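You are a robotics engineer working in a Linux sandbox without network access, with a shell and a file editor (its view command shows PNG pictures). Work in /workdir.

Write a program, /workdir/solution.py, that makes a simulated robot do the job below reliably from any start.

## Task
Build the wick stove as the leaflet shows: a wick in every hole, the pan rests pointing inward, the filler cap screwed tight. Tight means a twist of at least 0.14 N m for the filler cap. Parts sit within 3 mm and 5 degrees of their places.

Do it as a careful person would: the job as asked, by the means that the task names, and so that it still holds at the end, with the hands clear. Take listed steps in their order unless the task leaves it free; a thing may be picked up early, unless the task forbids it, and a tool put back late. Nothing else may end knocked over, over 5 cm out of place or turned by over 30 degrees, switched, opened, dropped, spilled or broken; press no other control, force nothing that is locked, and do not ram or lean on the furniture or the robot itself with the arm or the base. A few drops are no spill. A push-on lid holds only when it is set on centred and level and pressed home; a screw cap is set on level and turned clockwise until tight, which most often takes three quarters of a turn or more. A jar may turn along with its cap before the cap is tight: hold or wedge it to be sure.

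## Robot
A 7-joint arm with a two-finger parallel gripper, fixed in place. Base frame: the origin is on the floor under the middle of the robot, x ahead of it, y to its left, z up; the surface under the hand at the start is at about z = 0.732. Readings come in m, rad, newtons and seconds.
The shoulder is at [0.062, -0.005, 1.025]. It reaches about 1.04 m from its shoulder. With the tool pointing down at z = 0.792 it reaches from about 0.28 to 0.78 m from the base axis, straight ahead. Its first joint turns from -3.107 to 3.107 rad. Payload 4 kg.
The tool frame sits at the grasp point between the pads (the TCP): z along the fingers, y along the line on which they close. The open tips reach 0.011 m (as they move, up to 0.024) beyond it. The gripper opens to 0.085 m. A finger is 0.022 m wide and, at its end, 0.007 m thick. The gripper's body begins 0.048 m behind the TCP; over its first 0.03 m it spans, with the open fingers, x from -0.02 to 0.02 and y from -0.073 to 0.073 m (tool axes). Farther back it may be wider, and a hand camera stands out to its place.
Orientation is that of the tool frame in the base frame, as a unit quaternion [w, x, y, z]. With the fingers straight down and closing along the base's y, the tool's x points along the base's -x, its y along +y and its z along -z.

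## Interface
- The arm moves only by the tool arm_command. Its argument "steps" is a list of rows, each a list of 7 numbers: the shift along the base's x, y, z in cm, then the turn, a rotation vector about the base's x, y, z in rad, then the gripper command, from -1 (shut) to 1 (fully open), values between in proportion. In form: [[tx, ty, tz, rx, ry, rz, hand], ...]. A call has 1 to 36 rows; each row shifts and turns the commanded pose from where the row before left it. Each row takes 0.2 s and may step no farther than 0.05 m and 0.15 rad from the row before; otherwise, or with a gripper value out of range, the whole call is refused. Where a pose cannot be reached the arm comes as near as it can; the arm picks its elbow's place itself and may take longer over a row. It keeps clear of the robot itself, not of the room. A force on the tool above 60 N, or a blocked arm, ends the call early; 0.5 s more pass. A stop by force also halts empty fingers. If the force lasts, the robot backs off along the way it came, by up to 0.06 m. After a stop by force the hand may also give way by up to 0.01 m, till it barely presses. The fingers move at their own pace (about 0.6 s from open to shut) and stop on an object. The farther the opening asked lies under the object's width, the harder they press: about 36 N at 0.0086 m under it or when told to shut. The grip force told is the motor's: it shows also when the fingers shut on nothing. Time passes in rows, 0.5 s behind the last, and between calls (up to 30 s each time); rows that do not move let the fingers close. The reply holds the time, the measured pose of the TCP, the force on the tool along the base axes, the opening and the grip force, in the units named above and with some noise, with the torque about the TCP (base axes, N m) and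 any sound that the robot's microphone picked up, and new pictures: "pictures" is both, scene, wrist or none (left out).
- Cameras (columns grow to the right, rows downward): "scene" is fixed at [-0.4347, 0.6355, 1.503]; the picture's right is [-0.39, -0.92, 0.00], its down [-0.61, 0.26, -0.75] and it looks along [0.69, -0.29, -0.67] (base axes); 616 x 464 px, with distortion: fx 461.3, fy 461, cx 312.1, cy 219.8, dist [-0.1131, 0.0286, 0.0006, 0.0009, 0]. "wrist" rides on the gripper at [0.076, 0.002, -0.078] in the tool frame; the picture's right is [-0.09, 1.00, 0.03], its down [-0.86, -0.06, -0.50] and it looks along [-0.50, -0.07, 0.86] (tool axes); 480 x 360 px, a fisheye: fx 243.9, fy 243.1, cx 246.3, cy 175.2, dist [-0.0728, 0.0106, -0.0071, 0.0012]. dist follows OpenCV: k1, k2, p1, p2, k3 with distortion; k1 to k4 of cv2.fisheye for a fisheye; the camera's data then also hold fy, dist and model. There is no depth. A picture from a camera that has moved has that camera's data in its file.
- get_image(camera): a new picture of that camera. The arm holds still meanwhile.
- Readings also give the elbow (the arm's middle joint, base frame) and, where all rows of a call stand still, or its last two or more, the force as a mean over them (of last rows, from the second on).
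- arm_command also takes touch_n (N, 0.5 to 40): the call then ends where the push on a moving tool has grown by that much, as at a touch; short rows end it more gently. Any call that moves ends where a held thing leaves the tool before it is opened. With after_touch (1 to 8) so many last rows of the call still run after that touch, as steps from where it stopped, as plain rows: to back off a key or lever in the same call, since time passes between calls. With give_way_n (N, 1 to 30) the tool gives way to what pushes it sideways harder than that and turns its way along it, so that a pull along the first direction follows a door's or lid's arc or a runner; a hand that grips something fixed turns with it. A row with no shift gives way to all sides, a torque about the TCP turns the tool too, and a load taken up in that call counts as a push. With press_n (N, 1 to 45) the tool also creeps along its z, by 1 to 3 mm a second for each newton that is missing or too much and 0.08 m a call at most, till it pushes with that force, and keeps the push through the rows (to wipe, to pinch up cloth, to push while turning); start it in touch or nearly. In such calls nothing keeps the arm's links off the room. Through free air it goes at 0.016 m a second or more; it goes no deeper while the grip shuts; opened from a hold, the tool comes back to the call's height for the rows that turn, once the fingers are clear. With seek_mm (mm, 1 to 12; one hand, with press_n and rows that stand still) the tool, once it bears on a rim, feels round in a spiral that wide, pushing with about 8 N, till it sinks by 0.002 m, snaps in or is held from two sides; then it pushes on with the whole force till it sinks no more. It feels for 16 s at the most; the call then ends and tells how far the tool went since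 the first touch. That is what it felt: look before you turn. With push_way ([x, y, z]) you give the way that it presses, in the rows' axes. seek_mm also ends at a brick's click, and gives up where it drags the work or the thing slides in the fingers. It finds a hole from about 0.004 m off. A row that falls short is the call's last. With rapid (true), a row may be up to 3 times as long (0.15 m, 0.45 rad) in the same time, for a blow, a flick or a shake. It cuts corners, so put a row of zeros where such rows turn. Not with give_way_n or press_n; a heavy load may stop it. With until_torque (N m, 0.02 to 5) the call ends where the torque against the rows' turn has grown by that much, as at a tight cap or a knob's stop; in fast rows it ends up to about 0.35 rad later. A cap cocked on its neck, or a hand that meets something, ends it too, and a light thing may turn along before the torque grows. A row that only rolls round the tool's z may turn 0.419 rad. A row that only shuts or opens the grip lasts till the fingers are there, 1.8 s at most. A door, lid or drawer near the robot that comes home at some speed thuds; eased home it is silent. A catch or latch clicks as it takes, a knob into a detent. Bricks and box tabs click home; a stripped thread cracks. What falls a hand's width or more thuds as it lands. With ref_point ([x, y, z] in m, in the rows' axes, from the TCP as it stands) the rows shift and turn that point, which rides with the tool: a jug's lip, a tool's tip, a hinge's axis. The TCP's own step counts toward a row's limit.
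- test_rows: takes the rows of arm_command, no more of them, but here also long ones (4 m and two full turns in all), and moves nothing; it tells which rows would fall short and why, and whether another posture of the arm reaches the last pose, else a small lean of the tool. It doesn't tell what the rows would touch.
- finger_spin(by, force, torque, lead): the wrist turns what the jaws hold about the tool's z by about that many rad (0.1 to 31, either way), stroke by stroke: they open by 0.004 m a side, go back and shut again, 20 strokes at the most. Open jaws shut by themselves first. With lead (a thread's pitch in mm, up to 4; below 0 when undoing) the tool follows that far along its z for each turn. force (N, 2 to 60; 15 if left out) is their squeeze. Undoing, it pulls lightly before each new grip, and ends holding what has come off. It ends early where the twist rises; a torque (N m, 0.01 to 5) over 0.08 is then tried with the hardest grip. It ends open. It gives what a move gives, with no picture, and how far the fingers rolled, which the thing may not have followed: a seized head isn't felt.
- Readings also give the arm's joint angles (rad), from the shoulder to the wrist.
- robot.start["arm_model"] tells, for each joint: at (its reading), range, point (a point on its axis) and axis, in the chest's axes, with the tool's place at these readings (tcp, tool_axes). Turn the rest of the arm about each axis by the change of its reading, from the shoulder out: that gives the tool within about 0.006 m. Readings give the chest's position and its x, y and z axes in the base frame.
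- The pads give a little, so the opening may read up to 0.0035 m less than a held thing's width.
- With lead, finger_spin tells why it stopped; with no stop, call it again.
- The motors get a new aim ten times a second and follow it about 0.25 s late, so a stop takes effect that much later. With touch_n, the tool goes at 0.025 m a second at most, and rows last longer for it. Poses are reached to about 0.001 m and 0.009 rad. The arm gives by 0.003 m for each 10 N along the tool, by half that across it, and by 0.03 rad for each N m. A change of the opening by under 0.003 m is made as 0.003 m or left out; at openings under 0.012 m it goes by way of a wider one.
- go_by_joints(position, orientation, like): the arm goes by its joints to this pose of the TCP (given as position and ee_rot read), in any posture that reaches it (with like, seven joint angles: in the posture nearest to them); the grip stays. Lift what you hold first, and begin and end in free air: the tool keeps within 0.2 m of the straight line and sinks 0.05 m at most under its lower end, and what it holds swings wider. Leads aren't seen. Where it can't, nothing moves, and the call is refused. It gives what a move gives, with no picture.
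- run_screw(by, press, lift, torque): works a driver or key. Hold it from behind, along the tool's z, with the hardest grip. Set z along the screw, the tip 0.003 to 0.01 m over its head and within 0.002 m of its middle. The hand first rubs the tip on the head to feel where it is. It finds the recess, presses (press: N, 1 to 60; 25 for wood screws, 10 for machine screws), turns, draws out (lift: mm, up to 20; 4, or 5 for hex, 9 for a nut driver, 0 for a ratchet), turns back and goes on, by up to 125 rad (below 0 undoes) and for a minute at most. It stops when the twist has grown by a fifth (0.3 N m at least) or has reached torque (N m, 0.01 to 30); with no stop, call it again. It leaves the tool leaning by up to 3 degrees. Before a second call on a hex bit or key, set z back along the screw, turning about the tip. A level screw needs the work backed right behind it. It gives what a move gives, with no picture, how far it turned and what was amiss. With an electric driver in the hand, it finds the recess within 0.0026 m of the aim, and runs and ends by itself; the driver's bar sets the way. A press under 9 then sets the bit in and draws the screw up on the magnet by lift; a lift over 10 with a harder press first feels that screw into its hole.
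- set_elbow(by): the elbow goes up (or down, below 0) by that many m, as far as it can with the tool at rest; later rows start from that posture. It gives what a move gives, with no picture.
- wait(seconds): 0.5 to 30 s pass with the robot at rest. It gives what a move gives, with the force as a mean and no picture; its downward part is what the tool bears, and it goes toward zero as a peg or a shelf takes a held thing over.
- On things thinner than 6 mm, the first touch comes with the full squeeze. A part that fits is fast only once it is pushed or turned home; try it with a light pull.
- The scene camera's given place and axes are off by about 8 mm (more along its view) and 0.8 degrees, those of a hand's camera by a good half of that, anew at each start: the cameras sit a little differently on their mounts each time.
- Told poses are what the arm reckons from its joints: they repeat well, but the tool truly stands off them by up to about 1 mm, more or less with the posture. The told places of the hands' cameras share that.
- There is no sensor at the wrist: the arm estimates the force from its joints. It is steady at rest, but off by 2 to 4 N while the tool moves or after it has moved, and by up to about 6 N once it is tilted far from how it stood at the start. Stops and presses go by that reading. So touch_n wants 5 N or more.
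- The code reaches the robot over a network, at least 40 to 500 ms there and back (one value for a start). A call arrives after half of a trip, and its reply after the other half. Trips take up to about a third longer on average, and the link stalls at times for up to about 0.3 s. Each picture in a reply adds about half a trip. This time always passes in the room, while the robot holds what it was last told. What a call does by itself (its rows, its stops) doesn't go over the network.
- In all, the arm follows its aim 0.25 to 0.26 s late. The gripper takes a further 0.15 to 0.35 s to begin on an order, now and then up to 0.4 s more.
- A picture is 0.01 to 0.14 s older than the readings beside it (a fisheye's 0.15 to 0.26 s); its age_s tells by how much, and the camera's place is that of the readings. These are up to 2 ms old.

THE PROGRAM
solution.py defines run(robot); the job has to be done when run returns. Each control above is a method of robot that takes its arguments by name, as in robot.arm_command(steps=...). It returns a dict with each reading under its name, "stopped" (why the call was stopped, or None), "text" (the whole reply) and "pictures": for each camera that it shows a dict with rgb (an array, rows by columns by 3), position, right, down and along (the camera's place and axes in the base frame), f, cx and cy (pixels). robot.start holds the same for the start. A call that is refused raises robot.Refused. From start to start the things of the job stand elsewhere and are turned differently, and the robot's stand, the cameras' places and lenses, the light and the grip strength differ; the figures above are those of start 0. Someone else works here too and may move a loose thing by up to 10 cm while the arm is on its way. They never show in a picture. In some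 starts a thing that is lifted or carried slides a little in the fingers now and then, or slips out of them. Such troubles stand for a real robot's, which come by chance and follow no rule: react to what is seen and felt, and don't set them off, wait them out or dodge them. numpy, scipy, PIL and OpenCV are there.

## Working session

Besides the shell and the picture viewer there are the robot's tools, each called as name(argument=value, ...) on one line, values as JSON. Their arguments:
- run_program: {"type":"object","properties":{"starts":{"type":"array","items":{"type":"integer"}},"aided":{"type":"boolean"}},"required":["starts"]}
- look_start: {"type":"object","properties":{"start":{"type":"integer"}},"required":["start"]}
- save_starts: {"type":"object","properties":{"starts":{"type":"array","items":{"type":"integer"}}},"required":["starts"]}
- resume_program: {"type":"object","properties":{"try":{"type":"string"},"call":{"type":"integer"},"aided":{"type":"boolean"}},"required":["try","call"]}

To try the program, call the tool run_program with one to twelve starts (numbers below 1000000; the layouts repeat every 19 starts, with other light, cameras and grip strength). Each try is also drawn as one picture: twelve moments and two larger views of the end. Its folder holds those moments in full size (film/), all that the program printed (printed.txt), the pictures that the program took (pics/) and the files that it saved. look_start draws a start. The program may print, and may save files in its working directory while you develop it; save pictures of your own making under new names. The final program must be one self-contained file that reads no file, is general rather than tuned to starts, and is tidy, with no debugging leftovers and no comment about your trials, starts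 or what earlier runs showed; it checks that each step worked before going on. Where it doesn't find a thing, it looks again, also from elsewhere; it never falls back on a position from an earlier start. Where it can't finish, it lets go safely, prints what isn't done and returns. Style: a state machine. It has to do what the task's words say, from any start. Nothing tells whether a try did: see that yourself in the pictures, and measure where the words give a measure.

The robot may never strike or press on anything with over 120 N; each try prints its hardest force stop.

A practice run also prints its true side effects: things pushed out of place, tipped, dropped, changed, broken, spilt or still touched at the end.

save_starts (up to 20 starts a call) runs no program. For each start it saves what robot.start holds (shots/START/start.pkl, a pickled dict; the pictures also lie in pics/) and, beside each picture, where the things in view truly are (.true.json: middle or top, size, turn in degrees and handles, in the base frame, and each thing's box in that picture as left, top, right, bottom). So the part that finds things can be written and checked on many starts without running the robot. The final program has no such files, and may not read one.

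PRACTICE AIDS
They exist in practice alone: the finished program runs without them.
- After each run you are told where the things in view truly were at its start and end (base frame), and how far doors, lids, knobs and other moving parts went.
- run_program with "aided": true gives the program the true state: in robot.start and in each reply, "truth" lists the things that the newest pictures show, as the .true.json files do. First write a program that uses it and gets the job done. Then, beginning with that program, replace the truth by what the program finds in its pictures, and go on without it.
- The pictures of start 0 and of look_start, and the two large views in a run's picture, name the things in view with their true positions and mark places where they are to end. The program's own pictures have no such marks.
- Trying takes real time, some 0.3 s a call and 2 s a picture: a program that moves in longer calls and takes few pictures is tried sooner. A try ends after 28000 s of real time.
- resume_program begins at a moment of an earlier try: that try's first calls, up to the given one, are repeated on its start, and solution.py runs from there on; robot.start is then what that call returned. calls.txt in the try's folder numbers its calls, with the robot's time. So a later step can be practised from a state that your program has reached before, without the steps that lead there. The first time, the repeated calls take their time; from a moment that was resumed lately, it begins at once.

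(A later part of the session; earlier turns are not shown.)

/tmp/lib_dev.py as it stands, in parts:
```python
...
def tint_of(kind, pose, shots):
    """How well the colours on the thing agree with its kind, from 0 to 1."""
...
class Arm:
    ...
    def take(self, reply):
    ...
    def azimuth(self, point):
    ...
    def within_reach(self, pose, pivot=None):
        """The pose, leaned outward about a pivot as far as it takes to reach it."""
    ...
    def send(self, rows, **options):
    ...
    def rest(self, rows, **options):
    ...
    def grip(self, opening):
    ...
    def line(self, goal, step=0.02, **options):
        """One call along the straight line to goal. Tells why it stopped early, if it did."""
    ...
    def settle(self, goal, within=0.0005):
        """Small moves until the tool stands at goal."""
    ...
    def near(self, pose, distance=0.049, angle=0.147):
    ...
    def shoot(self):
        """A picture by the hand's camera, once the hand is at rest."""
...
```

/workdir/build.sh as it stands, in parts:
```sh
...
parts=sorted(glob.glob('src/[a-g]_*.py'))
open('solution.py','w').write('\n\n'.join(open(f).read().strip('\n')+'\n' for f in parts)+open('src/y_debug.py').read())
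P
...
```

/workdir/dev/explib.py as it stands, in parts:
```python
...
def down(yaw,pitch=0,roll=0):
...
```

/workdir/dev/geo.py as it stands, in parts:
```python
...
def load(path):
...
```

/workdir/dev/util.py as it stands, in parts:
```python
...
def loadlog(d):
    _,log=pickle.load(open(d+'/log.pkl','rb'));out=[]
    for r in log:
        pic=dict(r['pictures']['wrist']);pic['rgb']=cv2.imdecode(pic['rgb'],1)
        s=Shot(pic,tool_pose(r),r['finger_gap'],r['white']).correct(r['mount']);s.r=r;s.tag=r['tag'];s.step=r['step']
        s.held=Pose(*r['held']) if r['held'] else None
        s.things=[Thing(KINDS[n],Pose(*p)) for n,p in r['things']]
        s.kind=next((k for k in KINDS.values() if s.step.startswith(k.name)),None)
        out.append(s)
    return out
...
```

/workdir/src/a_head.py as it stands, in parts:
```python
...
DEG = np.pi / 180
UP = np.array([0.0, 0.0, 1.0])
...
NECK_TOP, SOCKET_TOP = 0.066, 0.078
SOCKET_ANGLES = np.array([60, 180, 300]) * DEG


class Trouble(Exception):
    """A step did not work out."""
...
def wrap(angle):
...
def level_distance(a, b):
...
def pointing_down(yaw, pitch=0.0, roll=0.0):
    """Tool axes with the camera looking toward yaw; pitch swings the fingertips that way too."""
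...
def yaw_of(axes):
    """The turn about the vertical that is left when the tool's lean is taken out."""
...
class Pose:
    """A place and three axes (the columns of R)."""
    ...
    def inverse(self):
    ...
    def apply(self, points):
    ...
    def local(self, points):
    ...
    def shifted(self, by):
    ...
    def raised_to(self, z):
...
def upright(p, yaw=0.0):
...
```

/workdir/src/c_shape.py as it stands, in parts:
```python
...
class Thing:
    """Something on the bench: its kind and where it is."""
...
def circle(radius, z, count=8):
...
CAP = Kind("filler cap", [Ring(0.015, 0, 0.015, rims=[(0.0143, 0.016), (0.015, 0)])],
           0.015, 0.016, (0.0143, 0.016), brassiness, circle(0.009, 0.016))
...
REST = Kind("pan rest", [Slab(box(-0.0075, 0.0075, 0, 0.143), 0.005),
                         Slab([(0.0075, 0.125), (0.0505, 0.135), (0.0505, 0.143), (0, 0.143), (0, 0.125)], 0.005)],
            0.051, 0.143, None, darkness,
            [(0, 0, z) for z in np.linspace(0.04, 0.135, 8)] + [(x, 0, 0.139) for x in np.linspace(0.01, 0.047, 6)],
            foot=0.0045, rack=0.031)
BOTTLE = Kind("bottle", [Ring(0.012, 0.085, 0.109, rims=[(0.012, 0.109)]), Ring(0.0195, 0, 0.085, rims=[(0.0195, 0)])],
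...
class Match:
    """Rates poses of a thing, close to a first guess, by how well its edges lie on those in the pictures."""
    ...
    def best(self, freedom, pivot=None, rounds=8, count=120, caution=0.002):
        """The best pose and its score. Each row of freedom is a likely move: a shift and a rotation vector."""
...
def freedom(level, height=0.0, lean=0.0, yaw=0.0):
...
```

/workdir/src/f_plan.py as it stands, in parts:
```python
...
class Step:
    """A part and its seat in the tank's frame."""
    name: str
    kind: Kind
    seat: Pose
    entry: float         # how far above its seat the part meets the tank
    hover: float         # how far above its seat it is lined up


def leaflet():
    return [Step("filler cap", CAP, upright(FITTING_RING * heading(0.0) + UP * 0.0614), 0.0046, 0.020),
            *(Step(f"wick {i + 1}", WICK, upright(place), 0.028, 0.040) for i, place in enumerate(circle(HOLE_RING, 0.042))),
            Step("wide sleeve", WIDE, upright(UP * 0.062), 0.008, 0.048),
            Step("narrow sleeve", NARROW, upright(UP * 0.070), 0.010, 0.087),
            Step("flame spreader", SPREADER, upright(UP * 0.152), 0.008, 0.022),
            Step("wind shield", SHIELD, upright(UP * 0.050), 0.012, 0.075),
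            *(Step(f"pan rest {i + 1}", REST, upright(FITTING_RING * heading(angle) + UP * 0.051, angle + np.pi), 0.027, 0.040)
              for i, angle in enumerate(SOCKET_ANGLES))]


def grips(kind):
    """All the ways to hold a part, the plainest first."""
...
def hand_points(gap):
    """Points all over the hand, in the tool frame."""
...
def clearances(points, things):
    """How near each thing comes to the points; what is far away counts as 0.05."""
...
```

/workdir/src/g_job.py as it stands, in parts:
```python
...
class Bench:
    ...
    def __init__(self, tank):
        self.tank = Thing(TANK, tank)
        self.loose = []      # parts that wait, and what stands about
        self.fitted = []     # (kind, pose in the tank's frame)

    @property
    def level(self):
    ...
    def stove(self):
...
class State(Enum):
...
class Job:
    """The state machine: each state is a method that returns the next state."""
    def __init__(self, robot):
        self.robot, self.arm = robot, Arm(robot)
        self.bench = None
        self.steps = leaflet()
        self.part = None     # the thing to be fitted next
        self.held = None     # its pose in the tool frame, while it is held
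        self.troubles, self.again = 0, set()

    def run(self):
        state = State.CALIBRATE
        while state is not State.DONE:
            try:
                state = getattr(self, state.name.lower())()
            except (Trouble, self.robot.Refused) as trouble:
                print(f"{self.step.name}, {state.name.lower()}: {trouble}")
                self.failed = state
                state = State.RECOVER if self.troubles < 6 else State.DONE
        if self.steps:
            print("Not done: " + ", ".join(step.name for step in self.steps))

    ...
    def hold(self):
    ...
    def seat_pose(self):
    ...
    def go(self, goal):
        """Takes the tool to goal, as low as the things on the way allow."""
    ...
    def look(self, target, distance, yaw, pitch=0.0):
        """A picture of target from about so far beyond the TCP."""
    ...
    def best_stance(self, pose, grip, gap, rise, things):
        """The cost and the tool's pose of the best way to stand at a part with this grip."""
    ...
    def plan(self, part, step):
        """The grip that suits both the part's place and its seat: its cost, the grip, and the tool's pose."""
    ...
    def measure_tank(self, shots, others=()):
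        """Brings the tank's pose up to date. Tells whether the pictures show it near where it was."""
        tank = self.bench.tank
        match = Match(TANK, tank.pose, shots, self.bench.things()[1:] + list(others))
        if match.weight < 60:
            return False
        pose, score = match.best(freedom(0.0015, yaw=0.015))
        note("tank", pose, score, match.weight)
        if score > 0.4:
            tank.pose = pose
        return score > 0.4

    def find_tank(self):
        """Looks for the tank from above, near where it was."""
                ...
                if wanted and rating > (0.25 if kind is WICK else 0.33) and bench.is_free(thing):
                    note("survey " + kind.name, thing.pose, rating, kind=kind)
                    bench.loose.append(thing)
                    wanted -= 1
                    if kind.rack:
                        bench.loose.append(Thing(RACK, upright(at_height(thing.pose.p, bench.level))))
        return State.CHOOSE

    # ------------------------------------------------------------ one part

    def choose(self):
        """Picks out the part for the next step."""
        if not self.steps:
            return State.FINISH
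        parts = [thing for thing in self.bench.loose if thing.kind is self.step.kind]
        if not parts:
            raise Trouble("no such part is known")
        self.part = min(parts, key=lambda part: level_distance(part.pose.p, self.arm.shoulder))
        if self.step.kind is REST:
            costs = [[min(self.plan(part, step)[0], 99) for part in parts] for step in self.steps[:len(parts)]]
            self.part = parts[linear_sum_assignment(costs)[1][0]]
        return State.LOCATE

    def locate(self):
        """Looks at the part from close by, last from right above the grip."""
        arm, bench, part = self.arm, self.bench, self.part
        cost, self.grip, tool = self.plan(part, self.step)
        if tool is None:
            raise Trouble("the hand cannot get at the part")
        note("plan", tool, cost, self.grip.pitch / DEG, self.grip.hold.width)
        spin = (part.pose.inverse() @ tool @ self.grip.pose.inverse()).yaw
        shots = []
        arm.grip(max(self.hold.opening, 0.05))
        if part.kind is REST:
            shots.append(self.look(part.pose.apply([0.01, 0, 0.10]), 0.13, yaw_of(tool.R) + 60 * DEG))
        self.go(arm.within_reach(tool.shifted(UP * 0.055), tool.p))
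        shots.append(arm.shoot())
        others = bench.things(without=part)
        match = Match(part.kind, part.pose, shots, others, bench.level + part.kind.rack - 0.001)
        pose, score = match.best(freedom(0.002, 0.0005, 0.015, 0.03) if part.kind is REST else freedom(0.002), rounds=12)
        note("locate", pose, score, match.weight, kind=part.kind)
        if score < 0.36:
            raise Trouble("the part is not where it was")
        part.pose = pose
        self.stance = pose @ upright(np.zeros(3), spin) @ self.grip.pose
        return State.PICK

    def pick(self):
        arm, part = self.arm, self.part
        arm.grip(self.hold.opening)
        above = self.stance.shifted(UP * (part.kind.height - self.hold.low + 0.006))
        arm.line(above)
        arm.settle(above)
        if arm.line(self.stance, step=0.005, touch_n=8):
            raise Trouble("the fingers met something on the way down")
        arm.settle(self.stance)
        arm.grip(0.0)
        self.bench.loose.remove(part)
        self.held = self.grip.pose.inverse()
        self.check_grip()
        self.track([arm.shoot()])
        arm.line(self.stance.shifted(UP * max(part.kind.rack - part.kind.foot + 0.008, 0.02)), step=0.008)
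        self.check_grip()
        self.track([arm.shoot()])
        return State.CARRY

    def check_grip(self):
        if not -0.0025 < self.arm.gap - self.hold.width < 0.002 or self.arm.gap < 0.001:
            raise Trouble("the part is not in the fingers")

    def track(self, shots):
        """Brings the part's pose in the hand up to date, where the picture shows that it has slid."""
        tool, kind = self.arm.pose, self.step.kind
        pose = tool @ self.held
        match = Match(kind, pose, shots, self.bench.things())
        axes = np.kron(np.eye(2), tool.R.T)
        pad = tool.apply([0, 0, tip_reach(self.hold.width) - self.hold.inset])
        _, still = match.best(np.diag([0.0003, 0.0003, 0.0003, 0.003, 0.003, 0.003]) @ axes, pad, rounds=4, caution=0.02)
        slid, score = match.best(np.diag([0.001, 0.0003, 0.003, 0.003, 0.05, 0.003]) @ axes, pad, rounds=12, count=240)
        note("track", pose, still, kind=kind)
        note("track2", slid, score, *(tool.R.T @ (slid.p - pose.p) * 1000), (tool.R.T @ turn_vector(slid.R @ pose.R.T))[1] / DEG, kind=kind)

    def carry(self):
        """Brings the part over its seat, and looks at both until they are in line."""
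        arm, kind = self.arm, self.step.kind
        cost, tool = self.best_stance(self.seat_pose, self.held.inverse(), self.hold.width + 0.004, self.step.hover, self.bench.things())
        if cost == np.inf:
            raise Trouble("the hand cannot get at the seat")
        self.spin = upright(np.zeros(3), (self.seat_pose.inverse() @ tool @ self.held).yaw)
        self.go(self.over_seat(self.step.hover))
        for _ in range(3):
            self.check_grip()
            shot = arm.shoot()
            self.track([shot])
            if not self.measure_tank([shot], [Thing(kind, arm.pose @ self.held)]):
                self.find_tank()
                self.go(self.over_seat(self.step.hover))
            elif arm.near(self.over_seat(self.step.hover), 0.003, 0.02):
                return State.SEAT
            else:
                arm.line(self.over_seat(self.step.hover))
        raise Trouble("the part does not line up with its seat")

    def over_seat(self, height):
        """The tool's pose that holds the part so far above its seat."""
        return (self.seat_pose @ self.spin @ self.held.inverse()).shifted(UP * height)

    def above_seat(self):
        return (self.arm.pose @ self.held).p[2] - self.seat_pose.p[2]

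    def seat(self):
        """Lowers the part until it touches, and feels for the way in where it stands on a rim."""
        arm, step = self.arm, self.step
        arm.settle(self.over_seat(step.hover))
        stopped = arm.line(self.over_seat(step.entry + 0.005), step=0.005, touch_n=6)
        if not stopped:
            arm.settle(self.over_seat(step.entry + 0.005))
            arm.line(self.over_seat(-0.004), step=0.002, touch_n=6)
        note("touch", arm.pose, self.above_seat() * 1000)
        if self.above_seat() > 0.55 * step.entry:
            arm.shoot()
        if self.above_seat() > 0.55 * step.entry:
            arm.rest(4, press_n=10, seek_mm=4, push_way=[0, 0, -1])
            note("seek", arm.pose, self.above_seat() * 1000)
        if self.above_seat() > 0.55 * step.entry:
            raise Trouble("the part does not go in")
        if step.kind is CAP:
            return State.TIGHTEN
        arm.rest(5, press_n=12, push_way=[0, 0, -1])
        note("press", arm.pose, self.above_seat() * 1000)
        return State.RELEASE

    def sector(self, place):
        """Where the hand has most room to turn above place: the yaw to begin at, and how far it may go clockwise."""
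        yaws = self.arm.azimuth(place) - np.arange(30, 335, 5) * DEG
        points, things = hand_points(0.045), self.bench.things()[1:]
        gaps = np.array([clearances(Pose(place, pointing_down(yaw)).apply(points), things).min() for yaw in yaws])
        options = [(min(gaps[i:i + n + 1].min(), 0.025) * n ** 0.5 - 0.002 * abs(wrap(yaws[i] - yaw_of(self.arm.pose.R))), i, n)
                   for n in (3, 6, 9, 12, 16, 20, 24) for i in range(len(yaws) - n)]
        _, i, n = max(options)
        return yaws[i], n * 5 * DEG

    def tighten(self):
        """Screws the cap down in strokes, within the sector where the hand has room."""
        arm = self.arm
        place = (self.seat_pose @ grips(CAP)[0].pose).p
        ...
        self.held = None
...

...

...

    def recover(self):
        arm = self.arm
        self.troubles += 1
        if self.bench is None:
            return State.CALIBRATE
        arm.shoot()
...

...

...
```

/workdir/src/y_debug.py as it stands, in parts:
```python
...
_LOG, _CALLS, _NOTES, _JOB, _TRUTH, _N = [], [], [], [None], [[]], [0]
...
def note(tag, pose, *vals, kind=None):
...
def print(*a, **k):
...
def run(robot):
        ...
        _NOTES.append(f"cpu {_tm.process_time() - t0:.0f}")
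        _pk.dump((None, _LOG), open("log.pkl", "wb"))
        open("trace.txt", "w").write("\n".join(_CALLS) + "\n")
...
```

View /workdir/shots/6/pics/000_scene.png

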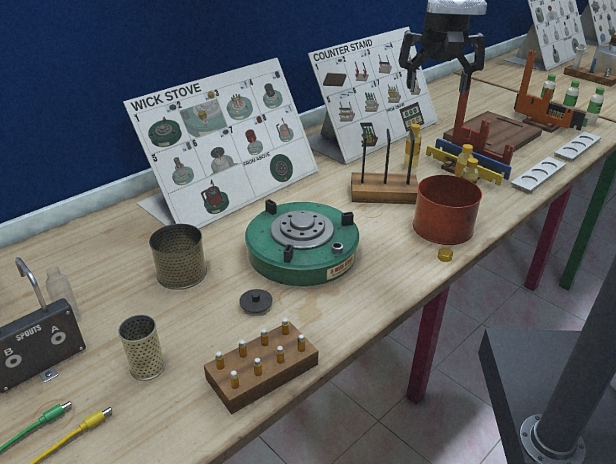

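```bash
cd /workdir && cp -r src /tmp/src_v1 && mkdir -p dev/old && cp -r src dev/old/src_v1 && python3 - <<'E'
import re
def sub(f,a,b,n=1):
    s=open(f).read();assert s.count(a)>=1,(f,a);open(f,'w').write(s.replace(a,b) if n==0 else s.replace(a,b,n))
f='src/f_plan.py'
sub(f,'''    """A part and its seat in the tank's frame."""''','''    """A part and its seat: in the tank's frame, or in the base frame where the part is only set down."""''')
sub(f,'''it is lined up

''','''it is lined up
    final: bool = True

''')
sub(f,'upright(UP * 0.062), 0.008, 0.048','upright(UP * 0.060), 0.010, 0.052')
sub(f,'upright(UP * 0.050), 0.012, 0.075','upright(UP * 0.052), 0.010, 0.075')
sub('src/c_shape.py','foot=0.0045, rack=0.031','foot=0.0057, rack=0.031')
s=open('src/g_job.py').read()
head=s[:s.index('    # ------------------------------------------------------------ one part')]
head=head.replace('''        self.troubles, self.again = 0, set()
''','''        self.troubles = 0    # since the last part was fitted
        self.tight = False
''').replace('''                self.failed = state
                state = State.RECOVER if self.troubles < 6 else State.DONE
''','''                self.troubles += 1
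                state = State.RECOVER if self.troubles < 12 else State.DONE
''').replace('match.weight < 60','match.weight < 20')
head=head.replace('''        self.fitted = []     # (kind, pose in the tank's frame)
''','''        self.fitted = []     # (kind, pose in the tank's frame)
        self.homes = []      # the parts as they stood when they were taken
''')
tail='''    # ------------------------------------------------------------ one part

    def choose(self):
        """Picks out the part for the next step."""
        if not self.steps:
            return State.FINISH
        parts = [thing for thing in self.bench.loose if thing.kind is self.step.kind]
        if not parts:
            raise Trouble("no such part is to be seen")
        self.part = min(parts, key=lambda part: level_distance(part.pose.p, self.arm.shoulder))
        if self.step.kind is REST:
            costs = [[min(self.plan(part, step)[0], 99) for part in parts] for step in self.steps[:len(parts)]]
            self.part = parts[linear_sum_assignment(costs)[1][0]]
        return State.LOCATE

    def locate(self):
        """Looks at the part from close by, last from right above the grip."""
        arm, bench, part = self.arm, self.bench, self.part
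        cost, self.grip, tool = self.plan(part, self.step)
        if tool is None:
            raise Trouble("the hand cannot get at the part")
        note("plan", tool, cost, self.grip.pitch / DEG, self.grip.hold.width)
        spin = (part.pose.inverse() @ tool @ self.grip.pose.inverse()).yaw
        shots = []
        arm.opening = max(self.hold.opening, 0.05)
        if part.kind is REST:
            shots.append(self.look(part.pose.apply([0.01, 0, 0.10]), 0.13, yaw_of(tool.R) + 60 * DEG))
        self.go(arm.within_reach(tool.shifted(UP * 0.055), tool.p))
        shots.append(arm.shoot())
        others = bench.things(without=part)
        match = Match(part.kind, part.pose, shots, others, bench.level + part.kind.rack - 0.001)
        pose, score = match.best(freedom(0.002, 0.0005, 0.015, 0.03) if part.kind is REST else freedom(0.002), rounds=12)
        note("locate", pose, score, match.weight, tint_of(part.kind, pose, shots), kind=part.kind)
        if score < 0.33:
            raise Trouble("the part is not where it was")
        part.pose = pose
        self.stance = pose @ upright(np.zeros(3), spin) @ self.grip.pose
        return State.PICK

    def pick(self):
        arm, part = self.arm, self.part
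        arm.opening = self.hold.opening
        above = self.stance.shifted(UP * (part.kind.height - self.hold.low + 0.006))
        arm.line(above)
        arm.settle(above, 0.001)
        if arm.line(self.stance, step=0.005, touch_n=8):
            raise Trouble("the fingers met something on the way down")
        arm.settle(self.stance, 0.0007)
        arm.grip(0.0)
        self.held = self.grip.pose.inverse().shifted(-self.stance.local(arm.pose.p) * [1, 0, 1])
        self.check_grip()
        self.bench.loose.remove(part)
        self.bench.homes.append(part)
        arm.line(self.stance.shifted(UP * max(part.kind.rack - part.kind.foot + 0.008, 0.02)), step=0.008)
        self.track(arm.shoot())
        return State.CARRY

    @property
    def holding(self):
        return self.held is not None and max(0.6 * self.hold.width - 0.001, 0.001) < self.arm.gap < self.hold.width + 0.003

    def check_grip(self):
        if not self.holding:
            raise Trouble("the part is not in the fingers")

    def track(self, shot):
        """Checks the grip, and follows the part where the picture shows that it has slid down in the fingers."""
        self.check_grip()
        tool, kind = self.arm.pose, self.step.kind
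        pose, fits = tool @ self.held, []
        for slide in np.arange(0, 0.025, 0.002):
            match = Match(kind, pose.shifted(-UP * slide), [shot], self.bench.things())
            fits.append(match.best(freedom(0.0005, 0.0007, 0.006), tool.p, rounds=4, count=64, caution=0.005))
        slid, score = max(fits, key=lambda fit: fit[1])
        note("track", pose, max(fits[0][1], fits[1][1]), score, (pose.p - slid.p)[2] * 1000, self.arm.gap * 1000, kind=kind)
        if kind is not REST and score > max(fits[0][1], fits[1][1]) + 0.06:
            self.held = tool.inverse() @ pose.raised_to(slid.p[2])
            note("slid", slid, kind=kind)

    def carry(self):
        """Brings the part over its seat, and looks at both until they are in line."""
        arm, step = self.arm, self.step
        cost, tool = self.best_stance(self.seat_pose, self.held.inverse(), self.hold.width + 0.004, step.hover, self.bench.things())
        if cost == np.inf:
            raise Trouble("the hand cannot get at the seat")
        self.spin = upright(np.zeros(3), (self.seat_pose.inverse() @ tool @ self.held).yaw)
        self.go(self.over_seat(step.hover))
        for _ in range(4):
            shot = arm.shoot()
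            self.track(shot)
            if step.final and not self.measure_tank([shot], [Thing(step.kind, arm.pose @ self.held)]):
                self.find_tank()
                self.go(self.over_seat(step.hover))
            elif arm.near(self.over_seat(step.hover), 0.003, 0.02):
                return State.SEAT
            else:
                arm.line(self.over_seat(step.hover))
        raise Trouble("the part does not line up with its seat")

    def over_seat(self, height):
        """The tool's pose that holds the part so far above its seat."""
        return (self.seat_pose @ self.spin @ self.held.inverse()).shifted(UP * height)

    def above_seat(self):
        return (self.arm.pose @ self.held).p[2] - self.seat_pose.p[2]

    def has_entered(self):
        """Whether the part has got past the rim of its seat; one that seems not to may only have slid."""
        rim = max(0.55 * self.step.entry, self.step.entry - 0.006, 0.003)
        note("touch", self.arm.pose, self.above_seat() * 1000)
        self.check_grip()
        if self.above_seat() > rim and self.step.kind is not REST:
            self.track(self.arm.shoot())
        return self.above_seat() <= rim

    def seat(self):
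        """Lowers the part until it touches, and feels for the way in where it stands on a rim."""
        arm, step = self.arm, self.step
        stopped = arm.line(self.over_seat(step.entry + 0.004), step=0.005, touch_n=6)
        for offset in [np.zeros(3), *circle(0.0009, 0, 5), *circle(0.002, 0, 8)]:
            start = self.over_seat(self.above_seat() + 0.003 * bool(stopped)).shifted(offset)
            arm.line(start)
            arm.settle(start)
            stopped = arm.line(self.over_seat(-0.006).shifted(offset), step=0.002, touch_n=6)
            if self.has_entered():
                break
        else:
            arm.rest(4, press_n=10, seek_mm=5, push_way=[0, 0, -1])
            note("seek", arm.pose, self.above_seat() * 1000)
            if not self.has_entered():
                raise Trouble("the part does not go in")
        if step.kind is not CAP:
            arm.rest(5, press_n=12, push_way=[0, 0, -1])
            note("press", arm.pose, self.above_seat() * 1000)
        return State.RELEASE

    def release(self):
        arm = self.arm
        if self.step.kind is not CAP:
            arm.line(arm.pose.shifted(UP * 0.002))
        arm.grip(self.hold.release)
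        self.held, arm.pivot = None, np.zeros(3)
        arm.line(arm.pose.shifted(UP * (self.step.kind.height - self.hold.low + 0.005)), step=0.008)
        return State.INSPECT

    def inspect(self):
        """Looks from two sides whether the part sits in its place."""
        arm, bench, step = self.arm, self.bench, self.step
        bench.fitted.append((step.kind, step.seat))
        arm.opening = max(arm.opening, 0.06)
        target, yaw = self.seat_pose.apply(UP * step.kind.height), yaw_of(arm.pose.R)
        try:
            shots = [self.look(target, 0.10, yaw + side * DEG) for side in (0, 80)]
            self.measure_tank(shots)
        finally:
            bench.fitted.pop()
        match = Match(step.kind, self.seat_pose, shots, bench.stove())
        pose, score = match.best(freedom(0.001, 0.002, 0.015, 0.03 * (step.kind is REST)), rounds=12)
        off = Thing(step.kind, pose).middle - Thing(step.kind, self.seat_pose).middle
        note("inspect", pose, score, tint_of(step.kind, pose, shots), *(off * 1000), pose.tilt / DEG, kind=step.kind)
        if score < 0.3 or tint_of(step.kind, pose, shots) < 0.09 or np.linalg.norm(off) > 0.0045:
            raise Trouble("the part does not sit in its place")
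        if step.kind is CAP and not self.tight:
            return State.TIGHTEN
        bench.fitted.append((step.kind, step.seat))
        self.steps.pop(0)
        self.troubles = 0
        return State.CHOOSE

    def sector(self, place):
        """Where the hand has most room to turn above place: the yaw to begin at, and how far it may go clockwise."""
        yaws = self.arm.azimuth(place) - np.arange(30, 335, 5) * DEG
        points, things = hand_points(0.045), self.bench.things()[1:]
        gaps = np.array([clearances(Pose(place, pointing_down(yaw)).apply(points), things).min() for yaw in yaws])
        options = [(min(gaps[i:i + n + 1].min(), 0.025) * n ** 0.5 - 0.002 * abs(wrap(yaws[i] - yaw_of(self.arm.pose.R))), i, n)
                   for n in (3, 6, 9, 12, 16, 20, 24) for i in range(len(yaws) - n)]
        _, i, n = max(options)
        return yaws[i], n * 5 * DEG

    def tighten(self):
        """Screws the cap down in strokes, within the sector where the hand has room."""
        arm = self.arm
        place = (self.seat_pose @ grips(CAP)[0].pose).p
        yaw, stroke = self.sector(place - UP * 0.009)
        note("stroke", arm.pose, stroke / DEG)
        arm.opening = self.hold.opening
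        self.go(Pose(place + UP * 0.025, pointing_down(yaw)))
        arm.line(Pose(place, pointing_down(yaw)), step=0.008, touch_n=8)
        turned = 0.0
        while turned < 30:
            arm.settle(Pose(place - UP * min(turned * THREAD, 0.008), pointing_down(yaw)), 0.0007)
            reply = arm.take(self.robot.finger_spin(by=stroke, force=20, torque=0.22, lead=THREAD * 2000 * np.pi))
            turned += abs(reply["fingers rolled"])
            arm.opening = arm.gap
            if reply["stopped"]:
                break
            back = (yaw - yaw_of(arm.pose.R)) % (2 * np.pi)
            arm.send([[0, 0, 0, 0, 0, back / 6]] * 6)
        note("tight", arm.pose, turned, (arm.pose.p[2] - place[2]) * 1000)
        arm.line(arm.pose.shifted(UP * 0.02), step=0.008)
        self.tight, self.step.seat = True, self.step.seat.raised_to(0.0535)
        return State.INSPECT

    def recover(self):
        arm = self.arm
        if self.bench is None:
            return State.CALIBRATE
        arm.shoot()
        if self.holding:
            arm.line(arm.pose.shifted(UP * max(self.step.hover - self.above_seat(), 0.01)), step=0.008)
            if self.troubles < 4:
                return State.CARRY
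        if self.held:
            arm.grip(max(self.hold.release, arm.gap + 0.008))
        self.held = None
        arm.line(arm.within_reach(arm.pose.shifted(UP * 0.05)))
        if self.troubles >= 2:
            self.steps.pop(0)
            self.troubles = 0
        return State.SURVEY if self.steps else State.FINISH

    def finish(self):
        self.go(self.arm.within_reach(self.arm.pose.raised_to(self.bench.level + 0.33)))
        return State.DONE


def run(robot):
    Job(robot).run()
'''
open('src/g_job.py','w').write(head+tail)
sub('src/a_head.py','SOCKET_ANGLES = np.array([60, 180, 300]) * DEG\n','SOCKET_ANGLES = np.array([60, 180, 300]) * DEG\nTHREAD = 0.0027 / (2 * np.pi)\n')
sub('src/y_debug.py','''_pk.dump((None, _LOG), open("log.pkl", "wb"))''','''_pk.dump((None, _LOG[:110]), open("log.pkl", "wb"))
        for i in range(110, len(_LOG), 110): _pk.dump((None, _LOG[i:i + 110]), open(f"log{i // 110}.pkl", "wb"))''')
sub('dev/util.py',"_,log=pickle.load(open(d+'/log.pkl','rb'));out=[]","log=sum((pickle.load(open(f,'rb'))[1] for f in sorted(glob.glob(d+'/log*.pkl'))),[]);out=[]")
E
./build.sh; cat > dev/sl.py <<'E'
import sys,re
for d in sys.argv[1:]:
    print('==',d[5:],end=' ');n={};out=[]
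    for l in open(d+'/notes.txt'):
        m=re.search(r': track s\d+.* err (\S+) (\S+) (\S+) tilt (\S+)/(\S+)',l)
        if ': touch' in l: n[l.split(':')[0]]=n.get(l.split(':')[0],0)+1
        if m:
            e=[float(x) for x in m.groups()]
            if max(map(abs,e[:3]))>2.5 or abs(e[3]-e[4])>2.8: out.append(l.strip())
        elif l.startswith('>>') or 'seek' in l or 'slid' in l or 'fallen' in l or 'stage' in l: out.append(l.strip()[:300])
        elif 'tight' in l: print('cap',l.split()[-2],end=' ')
        elif l.startswith('cpu'): print(l.strip(),end=' ')
    print({k:v for k,v in n.items() if v>1})
    for l in out[:24]: print('  ',l)
E
```

```text
(no output)
```

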